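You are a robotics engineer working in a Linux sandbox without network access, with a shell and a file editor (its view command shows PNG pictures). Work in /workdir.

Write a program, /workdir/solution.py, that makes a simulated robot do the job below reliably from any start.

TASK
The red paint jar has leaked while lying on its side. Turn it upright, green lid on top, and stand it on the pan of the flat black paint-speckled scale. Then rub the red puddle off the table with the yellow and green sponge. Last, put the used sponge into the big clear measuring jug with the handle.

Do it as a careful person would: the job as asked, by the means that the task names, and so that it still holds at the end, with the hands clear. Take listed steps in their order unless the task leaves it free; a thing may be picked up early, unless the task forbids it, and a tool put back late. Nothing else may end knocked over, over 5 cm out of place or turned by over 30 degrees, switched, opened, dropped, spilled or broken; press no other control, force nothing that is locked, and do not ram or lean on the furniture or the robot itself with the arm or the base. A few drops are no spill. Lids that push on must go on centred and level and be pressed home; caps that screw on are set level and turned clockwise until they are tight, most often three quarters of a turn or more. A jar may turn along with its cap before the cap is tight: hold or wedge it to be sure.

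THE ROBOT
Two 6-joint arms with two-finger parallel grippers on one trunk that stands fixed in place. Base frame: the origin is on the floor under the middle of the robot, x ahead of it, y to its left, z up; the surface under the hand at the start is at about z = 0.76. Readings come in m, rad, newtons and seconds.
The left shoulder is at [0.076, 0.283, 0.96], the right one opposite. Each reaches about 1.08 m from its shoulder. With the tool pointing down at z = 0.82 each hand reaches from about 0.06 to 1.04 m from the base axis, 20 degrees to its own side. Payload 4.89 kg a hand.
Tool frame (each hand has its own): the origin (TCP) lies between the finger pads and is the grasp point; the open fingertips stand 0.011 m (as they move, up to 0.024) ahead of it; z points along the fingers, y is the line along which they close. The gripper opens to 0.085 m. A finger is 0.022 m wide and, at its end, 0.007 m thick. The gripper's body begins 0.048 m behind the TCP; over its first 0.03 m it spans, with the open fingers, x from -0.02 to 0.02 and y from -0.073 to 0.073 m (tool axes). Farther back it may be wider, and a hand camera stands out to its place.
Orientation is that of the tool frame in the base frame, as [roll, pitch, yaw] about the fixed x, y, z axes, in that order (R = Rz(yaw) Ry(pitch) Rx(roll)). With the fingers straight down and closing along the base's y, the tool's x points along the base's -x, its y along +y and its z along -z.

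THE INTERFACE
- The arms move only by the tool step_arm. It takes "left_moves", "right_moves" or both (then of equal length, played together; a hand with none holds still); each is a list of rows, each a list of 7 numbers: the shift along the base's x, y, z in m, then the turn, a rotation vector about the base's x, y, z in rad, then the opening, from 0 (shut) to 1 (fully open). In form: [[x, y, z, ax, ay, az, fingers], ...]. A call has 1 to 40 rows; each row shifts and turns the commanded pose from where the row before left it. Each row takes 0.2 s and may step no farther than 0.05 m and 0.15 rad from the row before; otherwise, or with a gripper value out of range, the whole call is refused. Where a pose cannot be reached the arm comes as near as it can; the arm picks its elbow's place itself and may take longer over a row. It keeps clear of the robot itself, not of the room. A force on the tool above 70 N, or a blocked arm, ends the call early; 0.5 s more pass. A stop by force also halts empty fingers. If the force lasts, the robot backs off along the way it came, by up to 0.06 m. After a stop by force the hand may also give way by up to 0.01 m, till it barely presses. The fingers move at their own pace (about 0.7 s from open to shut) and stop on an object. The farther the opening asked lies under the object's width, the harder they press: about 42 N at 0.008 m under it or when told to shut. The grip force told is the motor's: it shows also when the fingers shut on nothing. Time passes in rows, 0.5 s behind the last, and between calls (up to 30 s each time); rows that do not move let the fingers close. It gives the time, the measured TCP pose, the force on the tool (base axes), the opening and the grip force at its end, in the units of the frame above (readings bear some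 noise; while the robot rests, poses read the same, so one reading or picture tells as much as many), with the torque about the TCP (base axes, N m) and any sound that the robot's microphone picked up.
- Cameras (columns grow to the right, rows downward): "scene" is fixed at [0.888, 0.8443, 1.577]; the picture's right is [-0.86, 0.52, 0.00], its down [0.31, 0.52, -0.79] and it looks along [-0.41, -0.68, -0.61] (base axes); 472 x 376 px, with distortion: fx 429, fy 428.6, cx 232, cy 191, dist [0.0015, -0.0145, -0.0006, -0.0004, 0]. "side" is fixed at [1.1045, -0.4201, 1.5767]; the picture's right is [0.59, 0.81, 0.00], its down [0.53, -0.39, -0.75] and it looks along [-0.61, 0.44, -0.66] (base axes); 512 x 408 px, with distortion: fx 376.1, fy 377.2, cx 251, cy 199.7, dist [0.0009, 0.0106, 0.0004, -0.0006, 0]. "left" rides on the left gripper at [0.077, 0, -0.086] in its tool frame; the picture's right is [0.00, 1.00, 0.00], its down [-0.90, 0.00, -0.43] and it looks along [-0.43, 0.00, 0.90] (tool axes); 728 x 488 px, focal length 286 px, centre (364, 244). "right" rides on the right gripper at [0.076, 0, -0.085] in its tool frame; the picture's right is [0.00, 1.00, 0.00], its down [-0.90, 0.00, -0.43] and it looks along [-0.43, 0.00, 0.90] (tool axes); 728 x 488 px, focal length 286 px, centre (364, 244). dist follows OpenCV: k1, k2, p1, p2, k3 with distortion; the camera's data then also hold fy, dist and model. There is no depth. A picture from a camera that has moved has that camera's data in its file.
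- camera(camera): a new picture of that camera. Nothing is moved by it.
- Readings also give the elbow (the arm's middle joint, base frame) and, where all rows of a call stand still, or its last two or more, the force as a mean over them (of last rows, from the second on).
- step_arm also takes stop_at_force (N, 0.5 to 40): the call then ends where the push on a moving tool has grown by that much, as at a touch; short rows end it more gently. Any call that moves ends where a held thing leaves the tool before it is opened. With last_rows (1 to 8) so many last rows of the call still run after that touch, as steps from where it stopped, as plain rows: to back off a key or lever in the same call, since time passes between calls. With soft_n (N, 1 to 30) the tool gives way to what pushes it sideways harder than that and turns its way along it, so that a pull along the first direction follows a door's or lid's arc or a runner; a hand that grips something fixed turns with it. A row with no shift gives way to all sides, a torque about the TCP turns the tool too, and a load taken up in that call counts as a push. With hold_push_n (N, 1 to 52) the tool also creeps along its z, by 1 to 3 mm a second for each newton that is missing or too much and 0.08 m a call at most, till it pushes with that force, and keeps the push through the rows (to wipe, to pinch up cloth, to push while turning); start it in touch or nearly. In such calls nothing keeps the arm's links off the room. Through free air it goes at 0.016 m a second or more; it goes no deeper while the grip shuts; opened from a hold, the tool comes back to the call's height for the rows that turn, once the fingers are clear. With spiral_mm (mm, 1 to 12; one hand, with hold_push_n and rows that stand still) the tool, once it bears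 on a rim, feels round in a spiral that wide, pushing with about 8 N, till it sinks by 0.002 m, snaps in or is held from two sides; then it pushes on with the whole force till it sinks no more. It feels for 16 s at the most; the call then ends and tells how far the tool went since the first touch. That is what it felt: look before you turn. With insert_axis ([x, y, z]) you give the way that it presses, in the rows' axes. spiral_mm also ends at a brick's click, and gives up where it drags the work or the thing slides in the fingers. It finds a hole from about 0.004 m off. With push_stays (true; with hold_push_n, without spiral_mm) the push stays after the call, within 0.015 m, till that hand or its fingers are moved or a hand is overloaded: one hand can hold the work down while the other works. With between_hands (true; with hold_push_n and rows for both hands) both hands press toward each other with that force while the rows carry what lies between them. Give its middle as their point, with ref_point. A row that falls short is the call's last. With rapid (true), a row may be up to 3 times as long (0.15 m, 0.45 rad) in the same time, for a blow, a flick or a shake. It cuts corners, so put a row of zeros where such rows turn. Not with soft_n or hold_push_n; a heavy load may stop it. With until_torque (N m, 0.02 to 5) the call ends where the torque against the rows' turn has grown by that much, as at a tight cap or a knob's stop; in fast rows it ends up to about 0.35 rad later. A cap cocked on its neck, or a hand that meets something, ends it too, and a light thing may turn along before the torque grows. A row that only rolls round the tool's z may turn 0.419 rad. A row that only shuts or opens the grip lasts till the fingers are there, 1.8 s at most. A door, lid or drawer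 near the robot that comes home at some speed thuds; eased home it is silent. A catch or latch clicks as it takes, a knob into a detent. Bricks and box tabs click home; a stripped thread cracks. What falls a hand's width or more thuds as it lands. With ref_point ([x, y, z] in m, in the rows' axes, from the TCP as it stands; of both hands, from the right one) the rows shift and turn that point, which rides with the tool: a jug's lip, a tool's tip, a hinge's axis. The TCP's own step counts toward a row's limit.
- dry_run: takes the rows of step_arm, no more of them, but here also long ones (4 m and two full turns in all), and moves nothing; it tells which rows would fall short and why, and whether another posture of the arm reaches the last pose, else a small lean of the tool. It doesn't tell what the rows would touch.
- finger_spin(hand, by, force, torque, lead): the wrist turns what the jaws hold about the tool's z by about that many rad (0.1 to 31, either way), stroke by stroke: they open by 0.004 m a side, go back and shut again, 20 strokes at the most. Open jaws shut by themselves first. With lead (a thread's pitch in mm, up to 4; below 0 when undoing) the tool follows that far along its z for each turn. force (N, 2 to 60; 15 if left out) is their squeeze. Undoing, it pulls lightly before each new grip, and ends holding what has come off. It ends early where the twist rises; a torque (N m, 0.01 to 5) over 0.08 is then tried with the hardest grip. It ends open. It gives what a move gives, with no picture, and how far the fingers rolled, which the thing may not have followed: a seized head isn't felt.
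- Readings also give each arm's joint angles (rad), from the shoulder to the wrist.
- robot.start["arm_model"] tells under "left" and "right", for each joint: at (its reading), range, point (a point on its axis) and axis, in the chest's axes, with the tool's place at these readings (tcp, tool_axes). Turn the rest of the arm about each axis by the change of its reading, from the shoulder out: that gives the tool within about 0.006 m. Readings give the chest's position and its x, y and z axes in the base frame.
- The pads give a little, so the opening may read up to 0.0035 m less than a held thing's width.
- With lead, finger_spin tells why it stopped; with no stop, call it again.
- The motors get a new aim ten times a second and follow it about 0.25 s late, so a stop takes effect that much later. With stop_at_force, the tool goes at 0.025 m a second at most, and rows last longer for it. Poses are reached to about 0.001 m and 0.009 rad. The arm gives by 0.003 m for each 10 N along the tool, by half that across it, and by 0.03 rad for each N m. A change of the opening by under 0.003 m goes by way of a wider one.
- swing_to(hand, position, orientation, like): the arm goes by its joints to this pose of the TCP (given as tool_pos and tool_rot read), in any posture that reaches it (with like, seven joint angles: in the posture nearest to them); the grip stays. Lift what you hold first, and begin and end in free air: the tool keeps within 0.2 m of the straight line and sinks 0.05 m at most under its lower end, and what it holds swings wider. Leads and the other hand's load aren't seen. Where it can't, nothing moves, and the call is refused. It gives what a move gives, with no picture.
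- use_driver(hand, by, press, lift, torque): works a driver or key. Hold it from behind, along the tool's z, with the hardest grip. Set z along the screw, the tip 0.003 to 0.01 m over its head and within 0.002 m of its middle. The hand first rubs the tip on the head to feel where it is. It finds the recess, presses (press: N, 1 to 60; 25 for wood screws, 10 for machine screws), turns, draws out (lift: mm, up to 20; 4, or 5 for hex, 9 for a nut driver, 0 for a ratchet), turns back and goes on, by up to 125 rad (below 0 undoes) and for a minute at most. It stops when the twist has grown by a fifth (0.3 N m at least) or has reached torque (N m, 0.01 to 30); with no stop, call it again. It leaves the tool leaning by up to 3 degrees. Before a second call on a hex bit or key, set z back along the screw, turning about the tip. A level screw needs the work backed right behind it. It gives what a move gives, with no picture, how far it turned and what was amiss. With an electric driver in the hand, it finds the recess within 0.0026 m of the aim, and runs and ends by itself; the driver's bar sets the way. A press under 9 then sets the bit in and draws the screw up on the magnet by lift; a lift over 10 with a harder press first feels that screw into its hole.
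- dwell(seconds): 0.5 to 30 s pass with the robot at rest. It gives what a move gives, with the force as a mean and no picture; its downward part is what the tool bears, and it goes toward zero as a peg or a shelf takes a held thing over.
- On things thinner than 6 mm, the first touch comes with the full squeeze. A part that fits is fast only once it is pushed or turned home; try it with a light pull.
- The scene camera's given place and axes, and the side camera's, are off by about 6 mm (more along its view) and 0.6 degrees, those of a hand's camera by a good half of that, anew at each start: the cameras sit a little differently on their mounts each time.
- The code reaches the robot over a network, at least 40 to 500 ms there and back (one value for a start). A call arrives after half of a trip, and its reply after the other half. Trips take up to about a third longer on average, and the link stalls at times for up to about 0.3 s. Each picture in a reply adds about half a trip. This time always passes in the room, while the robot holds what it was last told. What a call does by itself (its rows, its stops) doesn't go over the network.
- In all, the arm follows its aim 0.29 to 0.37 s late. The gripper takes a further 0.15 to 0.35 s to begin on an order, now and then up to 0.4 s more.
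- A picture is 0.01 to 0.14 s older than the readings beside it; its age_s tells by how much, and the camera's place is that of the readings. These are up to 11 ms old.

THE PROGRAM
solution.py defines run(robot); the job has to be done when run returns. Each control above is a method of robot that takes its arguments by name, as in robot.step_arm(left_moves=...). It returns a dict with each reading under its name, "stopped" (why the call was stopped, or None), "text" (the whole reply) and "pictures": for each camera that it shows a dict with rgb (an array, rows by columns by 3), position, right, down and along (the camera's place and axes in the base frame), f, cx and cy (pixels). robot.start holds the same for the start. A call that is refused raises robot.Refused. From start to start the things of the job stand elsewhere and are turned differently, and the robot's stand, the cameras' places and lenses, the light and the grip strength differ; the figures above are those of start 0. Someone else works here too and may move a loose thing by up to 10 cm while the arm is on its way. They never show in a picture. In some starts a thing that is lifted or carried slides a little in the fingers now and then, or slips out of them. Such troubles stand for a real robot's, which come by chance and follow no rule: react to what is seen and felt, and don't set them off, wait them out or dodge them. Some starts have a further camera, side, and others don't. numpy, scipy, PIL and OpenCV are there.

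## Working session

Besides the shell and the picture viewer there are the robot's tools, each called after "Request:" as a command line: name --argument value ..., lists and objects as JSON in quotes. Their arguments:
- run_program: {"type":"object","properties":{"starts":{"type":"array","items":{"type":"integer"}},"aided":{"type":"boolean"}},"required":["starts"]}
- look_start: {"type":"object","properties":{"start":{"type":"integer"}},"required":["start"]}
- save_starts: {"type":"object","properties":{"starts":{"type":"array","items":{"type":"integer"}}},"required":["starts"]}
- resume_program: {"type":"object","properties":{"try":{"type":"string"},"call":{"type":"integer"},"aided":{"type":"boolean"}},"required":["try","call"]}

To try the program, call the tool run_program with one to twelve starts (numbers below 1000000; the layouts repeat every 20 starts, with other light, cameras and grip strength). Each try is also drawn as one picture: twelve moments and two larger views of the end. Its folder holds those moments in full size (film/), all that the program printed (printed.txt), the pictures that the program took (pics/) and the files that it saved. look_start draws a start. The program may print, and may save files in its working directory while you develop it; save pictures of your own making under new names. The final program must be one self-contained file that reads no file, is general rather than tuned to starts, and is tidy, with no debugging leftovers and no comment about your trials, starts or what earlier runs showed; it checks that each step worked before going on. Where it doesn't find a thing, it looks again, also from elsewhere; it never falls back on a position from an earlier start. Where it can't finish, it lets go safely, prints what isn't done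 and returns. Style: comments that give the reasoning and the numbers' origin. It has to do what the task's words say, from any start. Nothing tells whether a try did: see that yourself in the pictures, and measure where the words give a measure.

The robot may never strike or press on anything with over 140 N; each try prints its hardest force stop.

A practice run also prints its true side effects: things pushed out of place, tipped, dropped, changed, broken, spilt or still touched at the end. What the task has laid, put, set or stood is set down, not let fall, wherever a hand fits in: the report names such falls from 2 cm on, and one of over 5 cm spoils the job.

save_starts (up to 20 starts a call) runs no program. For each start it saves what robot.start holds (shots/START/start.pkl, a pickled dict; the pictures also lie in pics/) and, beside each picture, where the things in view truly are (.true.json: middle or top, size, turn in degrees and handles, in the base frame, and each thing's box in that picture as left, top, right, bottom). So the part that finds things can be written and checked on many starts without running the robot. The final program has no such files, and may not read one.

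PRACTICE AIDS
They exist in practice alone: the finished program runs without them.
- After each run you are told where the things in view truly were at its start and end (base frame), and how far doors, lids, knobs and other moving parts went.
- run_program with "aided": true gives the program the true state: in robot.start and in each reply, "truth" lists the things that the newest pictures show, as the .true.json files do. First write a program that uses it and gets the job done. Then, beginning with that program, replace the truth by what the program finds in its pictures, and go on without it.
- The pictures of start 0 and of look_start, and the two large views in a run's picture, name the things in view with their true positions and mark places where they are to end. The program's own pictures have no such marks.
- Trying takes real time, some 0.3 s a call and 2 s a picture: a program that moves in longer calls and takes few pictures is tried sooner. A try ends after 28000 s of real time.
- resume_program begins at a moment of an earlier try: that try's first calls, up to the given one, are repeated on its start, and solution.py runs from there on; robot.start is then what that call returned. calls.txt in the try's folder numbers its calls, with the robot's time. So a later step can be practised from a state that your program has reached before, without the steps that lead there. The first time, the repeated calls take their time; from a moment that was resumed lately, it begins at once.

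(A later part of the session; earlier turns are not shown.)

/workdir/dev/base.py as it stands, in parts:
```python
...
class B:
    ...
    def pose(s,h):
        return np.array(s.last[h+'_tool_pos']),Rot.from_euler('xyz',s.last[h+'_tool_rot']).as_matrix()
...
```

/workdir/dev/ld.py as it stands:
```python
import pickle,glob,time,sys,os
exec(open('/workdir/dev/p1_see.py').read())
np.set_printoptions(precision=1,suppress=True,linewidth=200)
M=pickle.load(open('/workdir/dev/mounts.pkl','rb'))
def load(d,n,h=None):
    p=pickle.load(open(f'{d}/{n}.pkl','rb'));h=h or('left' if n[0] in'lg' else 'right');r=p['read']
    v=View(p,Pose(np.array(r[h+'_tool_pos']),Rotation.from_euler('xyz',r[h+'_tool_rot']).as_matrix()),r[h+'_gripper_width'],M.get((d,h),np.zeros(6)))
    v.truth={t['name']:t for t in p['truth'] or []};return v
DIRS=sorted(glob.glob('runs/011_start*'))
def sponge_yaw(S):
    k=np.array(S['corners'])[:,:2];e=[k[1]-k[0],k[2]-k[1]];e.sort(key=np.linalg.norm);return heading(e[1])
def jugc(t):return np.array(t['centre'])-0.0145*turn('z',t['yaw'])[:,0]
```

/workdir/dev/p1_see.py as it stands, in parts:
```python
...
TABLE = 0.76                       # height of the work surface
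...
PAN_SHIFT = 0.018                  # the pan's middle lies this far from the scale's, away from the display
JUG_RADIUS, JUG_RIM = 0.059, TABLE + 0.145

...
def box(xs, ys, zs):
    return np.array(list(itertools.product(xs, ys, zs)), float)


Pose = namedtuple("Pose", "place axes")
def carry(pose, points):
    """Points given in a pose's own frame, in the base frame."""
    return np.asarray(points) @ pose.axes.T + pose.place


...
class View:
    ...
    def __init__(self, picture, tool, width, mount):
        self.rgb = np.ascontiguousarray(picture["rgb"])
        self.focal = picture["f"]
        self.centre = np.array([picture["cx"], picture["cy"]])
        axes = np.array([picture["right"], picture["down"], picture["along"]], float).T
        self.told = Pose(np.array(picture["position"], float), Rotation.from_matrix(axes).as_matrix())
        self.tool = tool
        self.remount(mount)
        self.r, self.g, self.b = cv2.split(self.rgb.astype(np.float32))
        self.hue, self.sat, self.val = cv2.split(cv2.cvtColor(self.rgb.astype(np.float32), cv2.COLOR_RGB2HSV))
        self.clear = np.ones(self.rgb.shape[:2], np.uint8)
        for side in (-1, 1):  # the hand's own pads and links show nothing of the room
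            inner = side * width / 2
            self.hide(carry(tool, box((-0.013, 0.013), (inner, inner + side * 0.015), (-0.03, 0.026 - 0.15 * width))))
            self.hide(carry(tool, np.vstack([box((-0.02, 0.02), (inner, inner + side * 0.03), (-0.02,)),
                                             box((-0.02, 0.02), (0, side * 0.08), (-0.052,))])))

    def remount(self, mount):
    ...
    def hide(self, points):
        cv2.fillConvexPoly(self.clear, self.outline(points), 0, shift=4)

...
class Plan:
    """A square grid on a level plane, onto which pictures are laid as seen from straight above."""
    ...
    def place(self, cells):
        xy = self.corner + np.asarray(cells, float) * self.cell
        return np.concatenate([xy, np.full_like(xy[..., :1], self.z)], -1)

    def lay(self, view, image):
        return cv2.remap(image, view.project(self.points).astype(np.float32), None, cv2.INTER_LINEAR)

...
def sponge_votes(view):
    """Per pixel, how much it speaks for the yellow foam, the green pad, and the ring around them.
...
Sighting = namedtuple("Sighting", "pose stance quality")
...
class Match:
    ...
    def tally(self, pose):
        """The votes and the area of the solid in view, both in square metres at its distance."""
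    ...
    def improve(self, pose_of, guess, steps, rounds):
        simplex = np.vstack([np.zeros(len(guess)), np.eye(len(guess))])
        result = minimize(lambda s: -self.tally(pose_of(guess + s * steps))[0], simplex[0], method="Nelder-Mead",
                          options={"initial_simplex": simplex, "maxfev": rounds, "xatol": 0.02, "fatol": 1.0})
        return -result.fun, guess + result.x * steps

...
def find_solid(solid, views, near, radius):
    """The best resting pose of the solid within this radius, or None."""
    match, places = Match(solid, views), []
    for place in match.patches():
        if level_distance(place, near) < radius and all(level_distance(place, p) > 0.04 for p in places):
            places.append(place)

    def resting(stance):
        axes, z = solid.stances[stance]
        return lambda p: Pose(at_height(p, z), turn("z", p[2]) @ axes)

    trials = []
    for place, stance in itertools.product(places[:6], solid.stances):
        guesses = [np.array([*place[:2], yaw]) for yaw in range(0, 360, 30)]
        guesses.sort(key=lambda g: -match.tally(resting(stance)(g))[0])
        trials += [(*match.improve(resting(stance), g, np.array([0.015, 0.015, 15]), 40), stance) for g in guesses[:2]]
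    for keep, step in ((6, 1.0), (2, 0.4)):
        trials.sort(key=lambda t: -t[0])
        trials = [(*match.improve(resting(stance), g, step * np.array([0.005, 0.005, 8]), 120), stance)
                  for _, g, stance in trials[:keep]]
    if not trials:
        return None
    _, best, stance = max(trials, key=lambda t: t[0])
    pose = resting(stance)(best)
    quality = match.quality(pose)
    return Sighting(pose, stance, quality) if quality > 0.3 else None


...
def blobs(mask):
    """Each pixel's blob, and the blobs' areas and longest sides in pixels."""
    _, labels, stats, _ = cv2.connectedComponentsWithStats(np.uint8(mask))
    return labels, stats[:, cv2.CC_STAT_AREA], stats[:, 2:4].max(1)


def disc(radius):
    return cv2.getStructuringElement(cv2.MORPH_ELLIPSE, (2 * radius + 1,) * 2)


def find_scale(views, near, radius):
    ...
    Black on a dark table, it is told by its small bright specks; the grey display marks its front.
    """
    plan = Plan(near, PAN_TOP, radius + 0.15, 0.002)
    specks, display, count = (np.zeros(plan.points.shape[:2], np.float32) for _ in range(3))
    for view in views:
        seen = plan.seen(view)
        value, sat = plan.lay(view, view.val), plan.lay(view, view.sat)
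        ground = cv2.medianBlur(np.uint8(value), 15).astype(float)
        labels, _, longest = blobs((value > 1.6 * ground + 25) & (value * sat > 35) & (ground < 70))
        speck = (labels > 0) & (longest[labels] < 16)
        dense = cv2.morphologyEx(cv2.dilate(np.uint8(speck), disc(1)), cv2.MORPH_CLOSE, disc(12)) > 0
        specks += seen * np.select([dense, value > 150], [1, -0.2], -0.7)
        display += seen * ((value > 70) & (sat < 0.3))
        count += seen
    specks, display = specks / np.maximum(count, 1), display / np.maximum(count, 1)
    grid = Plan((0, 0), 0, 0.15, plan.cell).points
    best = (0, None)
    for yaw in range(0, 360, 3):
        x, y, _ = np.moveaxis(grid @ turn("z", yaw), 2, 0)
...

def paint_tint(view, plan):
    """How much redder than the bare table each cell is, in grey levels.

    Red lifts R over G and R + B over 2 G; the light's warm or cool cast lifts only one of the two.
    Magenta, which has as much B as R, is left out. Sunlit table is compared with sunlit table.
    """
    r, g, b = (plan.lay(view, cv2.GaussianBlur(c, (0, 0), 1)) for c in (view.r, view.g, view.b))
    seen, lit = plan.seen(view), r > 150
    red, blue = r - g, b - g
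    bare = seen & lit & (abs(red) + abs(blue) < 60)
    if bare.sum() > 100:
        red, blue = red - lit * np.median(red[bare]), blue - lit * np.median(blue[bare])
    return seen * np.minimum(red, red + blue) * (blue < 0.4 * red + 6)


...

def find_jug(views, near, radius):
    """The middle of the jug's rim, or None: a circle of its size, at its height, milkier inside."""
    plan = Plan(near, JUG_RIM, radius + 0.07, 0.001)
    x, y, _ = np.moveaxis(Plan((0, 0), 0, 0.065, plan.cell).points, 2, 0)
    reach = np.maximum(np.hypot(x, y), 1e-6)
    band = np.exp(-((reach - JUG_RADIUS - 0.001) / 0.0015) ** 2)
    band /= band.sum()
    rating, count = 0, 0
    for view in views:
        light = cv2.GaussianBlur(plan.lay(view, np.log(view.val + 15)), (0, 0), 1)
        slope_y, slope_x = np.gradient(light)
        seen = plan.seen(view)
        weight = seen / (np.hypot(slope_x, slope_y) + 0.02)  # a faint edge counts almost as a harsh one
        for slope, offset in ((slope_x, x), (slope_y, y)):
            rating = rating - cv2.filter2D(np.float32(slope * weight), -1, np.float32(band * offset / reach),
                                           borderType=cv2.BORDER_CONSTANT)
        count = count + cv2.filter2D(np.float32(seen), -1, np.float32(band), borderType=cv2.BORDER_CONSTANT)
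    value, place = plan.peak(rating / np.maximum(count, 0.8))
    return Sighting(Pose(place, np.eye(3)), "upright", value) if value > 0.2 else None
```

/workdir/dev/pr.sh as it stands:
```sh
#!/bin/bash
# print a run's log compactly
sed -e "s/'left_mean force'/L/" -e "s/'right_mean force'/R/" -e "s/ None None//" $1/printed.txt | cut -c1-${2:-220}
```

View /workdir/dev/v.png

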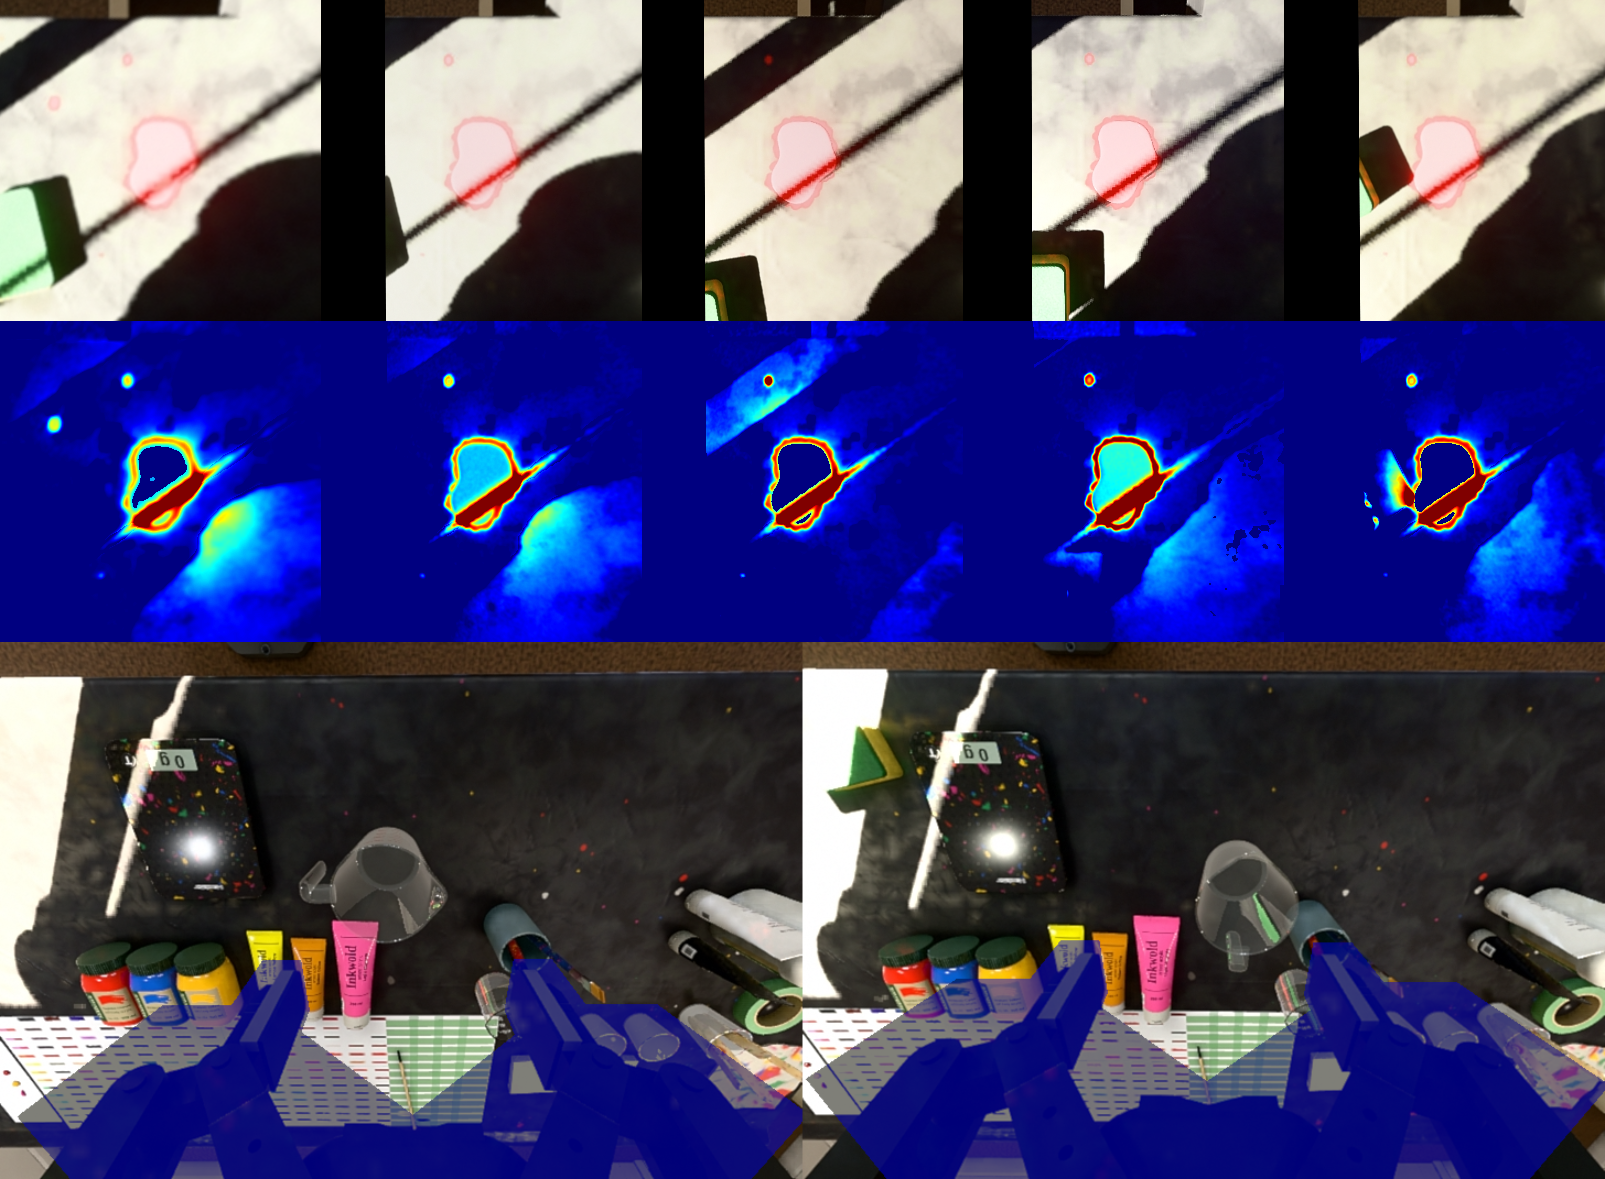

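```bash
cd /workdir; python - <<'E'
s=open('dev/p1_see.py').read()
def rep(a,b):
    global s
    assert s.count(a)==1,a
    s=s.replace(a,b)
rep('''            self.hide(carry(tool, np.vstack([box((-0.02, 0.02), (inner, inner + side * 0.03), (-0.02,)),
                                             box((-0.02, 0.02), (0, side * 0.08), (-0.052,))])))
''','''            self.hide(carry(tool, np.vstack([box((-0.02, 0.02), (inner + side * 0.004, inner + side * 0.03), (-0.025,)),
                                             box((-0.02, 0.02), (side * 0.015, side * 0.08), (-0.07,))])))
        self.hide(carry(tool, box((-0.02, 0.022), (-0.04, 0.04), (-0.048,))))
''')
rep('''        guesses = [np.array([*place[:2], yaw]) for yaw in range(0, 360, 30)]
        guesses.sort(key=lambda g: -match.tally(resting(stance)(g))[0])
        trials += [(*match.improve(resting(stance), g, np.array([0.015, 0.015, 15]), 40), stance) for g in guesses[:2]]
''','''        for yaw in range(0, 360, 60):
            guess = np.array([*place[:2], yaw])
            trials.append((*match.improve(resting(stance), guess, np.array([0.015, 0.015, 20]), 30), stance))
''')
rep("((6, 1.0), (2, 0.4))","((10, 1.0), (3, 0.4))")
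rep('''        labels, _, longest = blobs((value > 1.6 * ground + 25) & (value * sat > 35) & (ground < 70))''',
'''        labels, _, longest = blobs((value > 1.3 * ground + 15) & (value * sat > 22) & (ground < 90))''')
rep("cv2.MORPH_CLOSE, disc(12)) > 0","cv2.MORPH_CLOSE, disc(15)) > 0")
a=s.index('def paint_tint');b=s.index('def find_jug')
s=s[:a]+'''def painted(view, plan, tint):
    """The cells that show red paint: in the sun, by this many grey levels of tint over the bare table.

    Red lifts R over G and R + B over 2 G; a warm or cool light lifts only one of the two. In the
    shade only full red counts, since sunlit paint throws a red glow there.
    """
    r, g, b = (plan.lay(view, cv2.GaussianBlur(c, (0, 0), 1)) for c in (view.r, view.g, view.b))
    seen, red, blue = plan.seen(view), r - g, b - g
    lit = (r > 150) & (g > 100)
    bare = seen & lit & (abs(red) + abs(blue) < 60)
    cast = (np.median(red[bare]), np.median(blue[bare])) if bare.sum() > 100 else (0, 0)
    pink = lit & (red - cast[0] + np.minimum(blue - cast[1], 0) > tint) & (blue < 0.4 * red + 10)
    return seen & (pink | ((r > 70) & (r > 2.5 * g) & (abs(blue) < 0.3 * red)))


def find_puddle(views, near, radius):
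    """Points that cover the largest flat red patch, or None. Tall red things part between views."""
    plan = Plan(near, TABLE, radius, 0.002)
    count = sum(np.int32(plan.seen(view)) for view in views)
    red = sum(np.int32(painted(view, plan, 20)) for view in views)
    outlines, _ = cv2.findContours(cv2.morphologyEx(np.uint8(red > 0.7 * count), cv2.MORPH_CLOSE, disc(2)),
                                   cv2.RETR_EXTERNAL, cv2.CHAIN_APPROX_NONE)
    filled = cv2.drawContours(np.zeros_like(count, np.uint8), outlines, -1, 1, cv2.FILLED)  # its middle glares white
    labels, areas, _ = blobs(cv2.morphologyEx(filled, cv2.MORPH_OPEN, disc(2)))
    areas[0] = 0
    return plan.points[labels == areas.argmax()] if areas.max() * plan.cell ** 2 > 8e-4 else None


'''+s[b:]
rep('''    x, y, _ = np.moveaxis(Plan((0, 0), 0, 0.065, plan.cell).points, 2, 0)
    reach = np.maximum(np.hypot(x, y), 1e-6)
    band = np.exp(-((reach - JUG_RADIUS - 0.001) / 0.0015) ** 2)
    band /= band.sum()
''','''    x, y, _ = np.moveaxis(Plan((0, 0), 0, 0.075, plan.cell).points, 2, 0)
    reach = np.maximum(np.hypot(x, y), 1e-6)
    band, beyond = (np.exp(-((reach - JUG_RADIUS - out) / 0.0015) ** 2) for out in (0, 0.008))
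    band, beyond = band / band.sum(), beyond / beyond.sum()
    edge = band - beyond  # a lamp's sheen fades on outward; the rim's edge ends
''')
rep("np.float32(band * offset / reach)","np.float32(edge * offset / reach)")
rep("JUG_RADIUS, JUG_RIM = 0.059,","JUG_RADIUS, JUG_RIM = 0.060,")
open('dev/p1_see.py','w').write(s)
E
for w in sponge scale pud jug; do echo $w; python dev/t_all.py $w; done
```

```text
sponge
start10 | r0 flat [-0.5  0.8] 1.8 q0.75| s0 flat [ 0.6 -0.6] 3.2 q0.81| s1 flat [1.8 2.8] -0.2 q0.81| s2 flat [1.1 2.9] 0.4 q0.89 1.9s
start11 | r0 flat [0.5 0.2] 0.5 q0.68| s0 flat [-2.7  1.3] -1.7 q0.73| s1 flat [-1.8 -3.1] -0.7 q0.77| s2 flat [-0.6 -2.8] -0.3 q0.84 2.7s
_start4 | r0 flat [0.6 0.8] -2.9 q0.67| s0 flat [-3.   0.1] -0.0 q0.72| s1 flat [-2.1  1.7] -0.2 q0.66| s2 flat [-1.8  1.5] -0.1 q0.71 3.0s
_start5 | r0 flat [1.9 0.5] -0.6 q0.72| s0 flat [-1.2 -0.5] -0.5 q0.83| s1 flat [-0.6 -1. ] 0.0 q0.86| s2 flat [-1.3 -0. ] 0.0 q0.83 3.0s
_start6 | r0 flat [ 0.7 -0.3] 0.2 q0.69| s0 flat [-2.1 -3.9] -1.4 q0.74| s1 flat [0.3 2.9] 0.3 q0.82| s2 flat [-0.3  3.1] -0.1 q0.88 2.6s
_start7 | r0 flat [2.1 0.8] -0.0 q0.82| s0 flat [-1.9  0.6] 0.5 q0.77| s1 flat [-2.2 -1.4] -0.3 q0.73| s2 flat [-0.2 -1.6] -0.2 q0.85 2.9s
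_start8 | r0 flat [1.9 0.5] 0.6 q0.61| s0 flat [ 0.7 -0.7] 3.0 q0.67| s1 flat [ 9.3 -1.4] 20.0 q0.59| s2 flat [ 2.9 -2.3] 1.6 q0.66 3.4s
_start9 | r0 flat [2.1 0.1] -1.8 q0.84| s0 flat [-1.   0.6] 0.2 q0.82| s1 flat [1.3 1.9] 0.2 q0.89| s2 flat [0.5 2.2] 0.2 q0.91 3.0s
scale
start10 | r0 [-4. -4.] 0.0 q0.63| r0 [-4. -4.] 0.0 q0.51| c0 [-4. -2.] 0.0 q0.80| l0 [-4. -2.] 0.0 q0.52 6.6s
start11 | r0 [-4. -4.] 0.0 q0.79| r0 [-4. -4.] 0.0 q0.75| c0 [-6. -2.] 0.0 q0.83| l0 [-2.  0.] 3.0 q0.66 6.7s
_start4 | r0 [-4. -4.] 0.0 q0.76| r0 [-6. -4.] 0.0 q0.79| c0 [-6. -2.] 0.0 q0.80| l0 [-6. -6.] -3.0 q0.42 6.6s
_start5 | r0 [-2. -6.] 0.0 q0.70| r0 [-2. -6.] 0.0 q0.70| c0 [-4. -2.] 0.0 q0.82| l0 [-4. -2.] 0.0 q0.41 6.7s
_start6 | r0 [-4. -4.] 0.0 q0.83| r0 [-4. -4.] 0.0 q0.79| c0 [-4. -4.] 0.0 q0.82| l0 [-4.  0.] 0.0 q0.56 6.2s
_start7 | r0 [-4. -4.] 0.0 q0.84| r0 [-4. -2.] 0.0 q0.81| c0 [-4. -2.] 0.0 q0.85| l0 [-4.  0.] 0.0 q0.75 6.3s
_start8 | r0 [-2. -2.] 0.0 q0.69| r0 [-2. -2.] 0.0 q0.68| c0 [-4. -2.] 0.0 q0.75| l0 [-2. -2.] 0.0 q0.88 6.5s
_start9 | r0 [-2. -4.] 3.0 q0.71| r0 [-2. -4.] 3.0 q0.71| c0 [-4. -4.] 0.0 q0.82| l0 [-20.  -4.] 177.0 q0.45 6.4s
pud
start10 | r0 [-40. -48.] [40. 52.] 62| r0 [-40. -48.] [40. 52.] 62| p0 [-38. -46.] [44. 50.] 57 0.1s
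start11 | r0 [-40. -48.] [42. 52.] 63| r0 [-38. -48.] [42. 52.] 63| p0 [-38. -46.] [38. 50.] 55 0.1s
_start4 | r0 [-40. -50.] [40. 52.] 62| r0 [-40. -50.] [40. 50.] 62| p0 [-38. -46.] [44. 50.] 57 0.1s
_start5 | r0 [-44. -48.] [42. 52.] 63| r0 [-44. -48.] [42. 52.] 63| p0 [-50. -46.] [46. 50.] 60 0.1s
_start6 | r0 [-40. -48.] [40. 52.] 62| r0 [-40. -48.] [40. 52.] 62| p0 [-38. -46.] [46. 50.] 57 0.1s
_start7 | r0 [-38. -48.] [42. 52.] 62| r0 [-38. -48.] [42. 52.] 62| p0 [-38. -46.] [46. 50.] 57 0.1s
_start8 | r0 [-38. -48.] [42. 52.] 63| r0 [-38. -48.] [46. 52.] 65| p0 [-36. -44.] [48. 50.] 56 0.0s
_start9 | r0 [-36. -50.] [44. 52.] 62| r0 [-36. -50.] [44. 52.] 62| p0 [-36. -46.] [46. 48.] 56 0.0s
jug
start10 | l0 [391. 227.] q0.55| l0 [1. 0.] q0.78| g0 [ 1. -1.] q0.44| g1 [1. 0.] q0.69 0.8s
start11 | l0 [ 0. -1.] q0.47| l0 [0. 0.] q0.58| g0 [ 0. -1.] q0.64| g1 [0. 1.] q0.67 0.7s
_start4 | l0 [-2. -1.] q0.51| l0 [-2. -1.] q0.67| g0 [-2. -1.] q0.59| g1 [-2.  0.] q0.71 0.8s
_start5 | l0 [278. 278.] q0.36| l0 [  66. -128.] q0.47| g0 [  84. -205.] q0.41| g1 [ -69. -175.] q0.49 0.8s
_start6 | l0 [ 0. -1.] q0.56| l0 [0. 0.] q0.76| g0 [ 0. -1.] q0.72| g1 [0. 0.] q0.66 0.8s
_start7 | l0 [0. 0.] q0.54| l0 [-1.  1.] q0.77| g0 [ 0. -2.] q0.49| g1 [-1.  0.] q0.59 0.8s
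_start8 | l0 [ 1. -1.] q0.49| l0 [ 145. -120.] q0.55| g0 [ 0. -2.] q0.61| g1 [1. 0.] q0.67 0.8s
_start9 | l0 [-1. -1.] q0.41| l0 [  32. -199.] q0.54| g0 [-1. -1.] q0.47| g1 [-1.  0.] q0.67 0.8s
```

```bash
cd /workdir; python - <<'E'
s=open('dev/p1_see.py').read()
a=s.index('def find_jug')
s=s[:a]+'''def find_jug(views, near, radius):
    """The middle of the jug's rim, or None: a circle of its size, at its height, milky grey inside."""
    plan = Plan(near, JUG_RIM, radius + 0.07, 0.001)
    x, y, _ = np.moveaxis(Plan((0, 0), 0, 0.066, plan.cell).points, 2, 0)
    reach = np.maximum(np.hypot(x, y), 1e-6)
    band, inside = np.exp(-((reach - JUG_RADIUS) / 0.0015) ** 2), reach < JUG_RADIUS - 0.005

    def gather(image, weights):
        return cv2.filter2D(np.float32(image), -1, np.float32(weights), borderType=cv2.BORDER_CONSTANT)

    rim = rim_seen = milky = inside_seen = 0
    for view in views:
        seen, value = plan.seen(view), plan.lay(view, view.val)
        light = np.log(value + 15)
        # Only sharp edges count, not a lamp's sheen; a faint one counts almost as much as a harsh one.
        slope_y, slope_x = np.gradient(cv2.GaussianBlur(light, (0, 0), 1) - cv2.GaussianBlur(light, (0, 0), 5))
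        weight = seen / (np.hypot(slope_x, slope_y) + 0.015)
        rim = rim - gather(slope_x * weight, band * x / reach) - gather(slope_y * weight, band * y / reach)
        milky = milky + gather(seen & (plan.lay(view, view.sat) < 0.4) & (value > 25) & (value < 170), inside)
        rim_seen, inside_seen = rim_seen + gather(seen, band), inside_seen + gather(seen, inside)
    enough = 0.5 * (len(views) + 0.5)  # a circle mostly out of view is not trusted
    value, place = plan.peak(rim / np.maximum(rim_seen, enough * band.sum()) * milky / np.maximum(inside_seen, 1))
    return Sighting(Pose(place, np.eye(3)), "upright", value) if value > 0.2 else None
'''
open('dev/p1_see.py','w').write(s)
E
cat > dev/t_jug.py <<'E'
exec(open('dev/ld.py').read())
op=Plan.peak;second=[]
def peak(s,im):
    v,p=op(s,im);m=np.linalg.norm(s.points-p,axis=2)>0.02;second.append(im[m].max());return v,p
Plan.peak=peak
for d in sorted(glob.glob('runs/007_start*'))+DIRS:
    T=load(d,'l0').truth;c=jugc(T['measuring jug']);o=d[-7:]
    for ns,rad in(('l0 l1 l2 l3',.35),('l0',.35),('g0',.15),('g1',.15)):
        vs=[load(d,n) for n in ns.split()]
        if '007' in d and ns[0]=='g':vs[0].hide(carry(vs[0].tool,box((-.034,.034),(-.02,.02),(0,.092))))
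        s=find_jug(vs,c,rad);o+=f'| {ns[:2]} '+('None' if s is None else f'{(s.pose.place-c)[:2]*1000} q{s.quality:.2f}')+' /%.2f'%second[-1]
    print(o)
v=load('runs/011_start8','s1');w=load('runs/011_start4','s1');out=[]
for v in(v,w):
    seed,vo=sponge_votes(v);out.append(np.hstack([v.rgb[...,::-1]*v.clear[...,None],cv2.applyColorMap(np.uint8(127+127*vo[1]),cv2.COLORMAP_JET)])[80:400])
    print(v.rgb[230:260:10,340:400:15].reshape(-1,3).tolist())
cv2.imwrite('dev/v.png',np.vstack(out))
E
python dev/t_jug.py
```

```text
_start1| l0 [-1.  1.] q0.46 /0.12| l0 [0. 1.] q0.57 /0.25| g0 [0. 1.] q0.38 /0.20| g1 [0. 1.] q0.63 /0.20
_start2| l0 [-1.  0.] q0.30 /0.09| l0 [244. 156.] q0.23 /0.19| g0 [-1.  1.] q0.33 /0.13| g1 [-1.  0.] q0.67 /0.14
_start3| l0 [1. 0.] q0.33 /0.11| l0 [2. 0.] q0.58 /0.19| g0 [1. 0.] q0.36 /0.17| g1 [1. 0.] q0.63 /0.16
start10| l0 [ 1. -1.] q0.41 /0.14| l0 [1. 0.] q0.59 /0.21| g0 [ 1. -1.] q0.40 /0.22| g1 [1. 0.] q0.58 /0.23
start11| l0 [ 0. -1.] q0.25 /0.11| l0 [0. 0.] q0.48 /0.27| g0 [0. 0.] q0.47 /0.28| g1 [0. 1.] q0.55 /0.22
_start4| l0 [-2. -1.] q0.45 /0.12| l0 [-2. -1.] q0.56 /0.25| g0 [-2. -1.] q0.54 /0.19| g1 [-2.  0.] q0.56 /0.19
_start5| l0 [-1.  0.] q0.27 /0.14| l0 [110.  52.] q0.30 /0.25| g0 [-1.  0.] q0.40 /0.31| g1 [-1.  1.] q0.39 /0.37
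_start6| l0 [ 1. -1.] q0.33 /0.14| l0 [0. 0.] q0.56 /0.31| g0 [ 0. -1.] q0.53 /0.32| g1 [0. 0.] q0.56 /0.24
_start7| l0 [ 0. -1.] q0.40 /0.11| l0 [0. 0.] q0.51 /0.21| g0 [ 0. -1.] q0.44 /0.19| g1 [0. 0.] q0.51 /0.17
_start8| l0 [ 1. -1.] q0.47 /0.13| l0 [ 1. -1.] q0.52 /0.25| g0 [ 0. -1.] q0.51 /0.22| g1 [ 1. -1.] q0.58 /0.25
_start9| l0 [-1. -1.] q0.35 /0.13| l0 [0. 0.] q0.44 /0.31| g0 [-1. -1.] q0.41 /0.29| g1 [-1.  0.] q0.61 /0.27
[[230, 255, 227], [222, 254, 223], [223, 255, 223], [224, 255, 224], [225, 255, 224], [223, 255, 222], [224, 255, 224], [224, 255, 223], [227, 254, 224], [225, 254, 224], [225, 255, 223], [226, 254, 227]]
[[171, 226, 173], [184, 227, 187], [193, 234, 195], [194, 234, 196], [185, 228, 187], [183, 227, 184], [189, 232, 193], [193, 233, 196], [186, 229, 190], [188, 233, 192], [191, 232, 193], [192, 233, 194]]
```

View /workdir/dev/v.png

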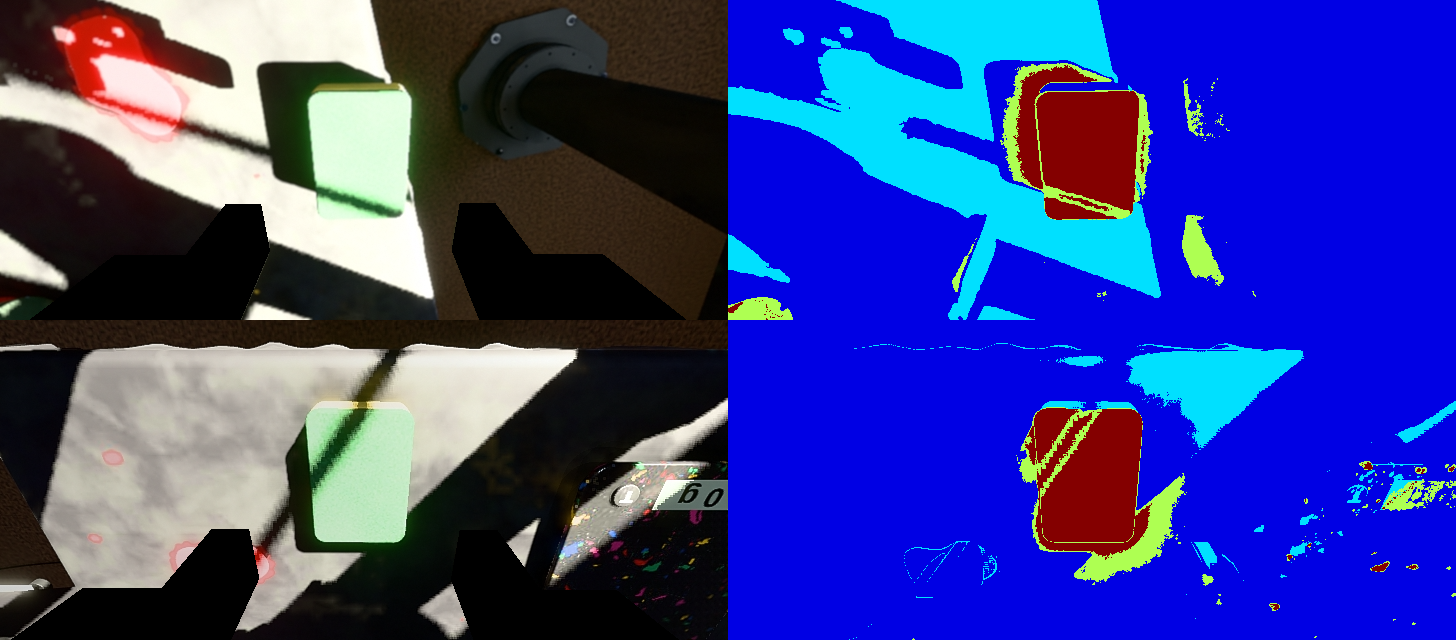

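```bash
cd /workdir; python - <<'E'
import cv2,numpy as np
a=[cv2.imread(f'runs/007_start{s}/{n}.png') for s,n in((2,'h1'),(2,'h2'),(2,'g2'),(2,'g3'),(1,'h0'),(1,'h2'))]
a=[(255*(i/255.)**.75).astype(np.uint8)[60:,114:614] for i in a]
cv2.imwrite('dev/v.png',np.vstack([np.hstack(a[:3]),np.hstack(a[3:])]))
E
bash dev/pr.sh runs/007_start2 170 | tail -26 | cut -c1-170; tail -28 runs/007_start2/calls.txt | tr '\n' ';'
```

```text
 t 128.7 l [ 0.5873 -0.0902  0.9435] err [0.3 0.3 1. ] [ 0.1 -0.1  0.1] F [0.2, -0.3, -0.3] T [0.01, 0.0, 0.02] w 0.0642 0.0  {L: [0.26, -0.54, 0.26], R: [0.06, 0.12, -0.
     sponge [0.587, -0.193, 0.84] [[0.556, -0.154, 0.861], [0.558, -0.234, 0.819], [0.616, -0.234, 0.82], [0.619, -0.153, 0.861]]
 t 132.1 l [ 0.5877 -0.1599  0.8731] err [0.7 0.6 0.6] [ 0.1 -0.1  0.1] F [0.1, -0.3, 0.9] T [0.02, -0.05, -0.01] w 0.0642 0.1  {L: [0.15, -0.22, -0.03], R: [-0.19, 0.19,
grip t 134.3 l [ 0.5874 -0.1597  0.8737] err [0.4 0.8 1.2] [ 0.2 -0.1  0.1] F [0.4, 2.1, 0.3] T [0.0, 0.02, 0.0] w 0.0153 12.6  {L: [0.16, 1.06, 0.19], R: [-0.08, -0.89, 
grip t 136.3 r [ 0.5873 -0.2093  0.8561] err [-0.7  0.7 -3.9] [ 0.2 -0.   0.1] F [0.5, -0.6, -0.4] T [-0.02, 0.01, 0.01] w 0.0769 0.0  {L: [0.05, 0.27, 0.12], R: [0.12, -
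 t 138.9 r [ 0.5865 -0.2797  0.927 ] err [-1.5  1.  -3.7] [ 0.2 -0.   0.1] F [0.1, -0.1, -0.5] T [-0.03, 0.07, 0.0] w 0.0769 0.1  {L: [-0.19, 0.06, -0.03], R: [0.03, -0.4
     sponge [0.587, -0.194, 0.84] [[0.556, -0.153, 0.862], [0.557, -0.235, 0.817], [0.617, -0.235, 0.818], [0.617, -0.154, 0.863]]
 t 141.6 l [ 0.5871 -0.0814  1.0412] err [ 0.1 -0.2  1.2] [0.2 0.1 0.1] F [-0.3, 0.2, 0.3] T [0.0, 0.02, -0.01] w 0.0153 12.3  {L: [-0.36, 0.7, 0.24], R: [0.27, 0.0, 0.14
 t 144.2 l [0.555  0.1342 1.0601] err [ 1.6 -0.8  0.1] [0.2 0.1 0.1] F [0.3, -0.6, -0.9] T [-0.01, 0.02, 0.01] w 0.0153 12.5  {L: [-0.22, 0.47, -0.27], R: [-0.13, -0.1, -
     sponge [0.554, 0.134, 1.013] [[0.523, 0.149, 1.019], [0.523, 0.119, 0.98], [0.586, 0.119, 0.979], [0.586, 0.149, 1.02]]
     measuring jug [0.509, 0.233, 0.832] -172.0 0 
 t 146.4 l [0.5232 0.2342 1.0204] err [-0.2 -0.8  0.4] [0.2 0.1 0.1] F [0.3, -0.4, 0.0] T [-0.02, -0.03, 0.01] w 0.0153 12.7  {L: [0.23, 0.61, -0.25], R: [-0.14, -0.33, -
     sponge [0.523, 0.234, 0.973] [[0.491, 0.249, 0.979], [0.491, 0.219, 0.94], [0.554, 0.219, 0.939], [0.554, 0.249, 0.98]]
     measuring jug [0.509, 0.233, 0.832] -172.0 0 
 t 148.0 l [0.5232 0.2342 1.0204] err [-0.2 -0.8  0.4] [0.2 0.1 0.1] F [0.3, -0.1, 0.5] T [0.0, 0.02, 0.0] w 0.0153 12.4  {L: [-0.03, -0.01, -0.02], R: [-0.12, 0.33, -0.0
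 t 150.8 l [0.5238 0.2351 0.901 ] err [0.4 0.1 1. ] [0.2 0.1 0.1] F [0.2, 0.7, 0.7] T [-0.01, 0.01, 0.03] w 0.0153 12.1  {L: [0.26, -0.07, -0.48], R: [0.3, -0.1, 0.03]}
in t 154.0 l [0.5239 0.235  0.8729] err [ 0.5 -0.  -0.1] [0.2 0.1 0.1] F [-0.2, -0.3, -0.8] T [0.03, 0.01, 0.01] w 0.0153 12.0  {L: [0.1, 0.39, -0.29], R: [0.15, 0.45, 0.
     sponge [0.524, 0.235, 0.825] [[0.492, 0.25, 0.831], [0.492, 0.219, 0.792], [0.555, 0.22, 0.791], [0.555, 0.25, 0.833]]
     measuring jug [0.509, 0.233, 0.832] -172.0 0 
grip t 156.1 l [0.5239 0.235  0.8729] err [ 0.5 -0.  -0.1] [0.2 0.1 0.1] F [-0.3, 0.9, 0.1] T [-0.01, -0.02, -0.04] w 0.0364 0.0  {L: [0.11, 0.0, 0.16], R: [0.1, 0.12, 0.
 t 158.5 l [0.5238 0.2353 0.8933] err [0.4 0.3 0.3] [0.2 0.1 0.1] F [0.2, -0.1, -0.4] T [0.0, -0.03, 0.02] w 0.0364 0.1  {L: [0.17, 0.16, -0.03], R: [-0.06, 0.05, -0.08]}
grip t 160.3 l [0.5238 0.2353 0.8932] err [0.4 0.3 0.2] [0.2 0.1 0.1] F [-1.0, 0.7, -0.5] T [0.02, 0.0, 0.0] w 0.0473 0.2  {L: [0.13, 0.19, -0.08], R: [-0.2, -0.1, 0.06]}
 t 163.3 l [0.5233 0.2345 1.0208] err [-0.1 -0.5  0.8] [0.2 0.1 0.1] F [-0.7, 0.1, -0.2] T [0.02, -0.02, 0.0] w 0.0473 0.0  {L: [-0.15, 0.12, 0.22], R: [-0.06, 0.21, 0.08
grip t 165.1 l [0.5233 0.2345 1.0208] err [-0.1 -0.5  0.8] [0.3 0.1 0.1] F [0.1, 0.8, -0.3] T [0.02, 0.0, 0.01] w 0.0853 0.0  {L: [-0.22, 0.06, -0.11], R: [-0.05, 0.07, 0
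     sponge [0.523, 0.211, 0.967] [[0.491, 0.227, 0.935], [0.491, 0.194, 1.0], [0.555, 0.194, 1.001], [0.554, 0.227, 0.934]]
     measuring jug [0.509, 0.233, 0.832] -171.0 0 
57 117.0 s step_arm;58 119.0 s step_arm;59 119.1 s camera;60 123.4 s step_arm;61 123.5 s camera;62 126.7 s step_arm;63 128.7 s step_arm;64 128.8 s camera;65 132.1 s step_arm;66 134.3 s step_arm;67 136.3 s step_arm;68 138.9 s step_arm;69 139.0 s camera;70 141.6 s step_arm;71 144.2 s step_arm;72 144.3 s camera;73 146.4 s step_arm;74 146.5 s camera;75 148.0 s step_arm;76 150.8 s step_arm;77 154.0 s step_arm;78 154.1 s camera;79 156.1 s step_arm;80 158.5 s step_arm;81 160.3 s step_arm;82 163.3 s step_arm;83 165.1 s step_arm;84 165.2 s camera;
```

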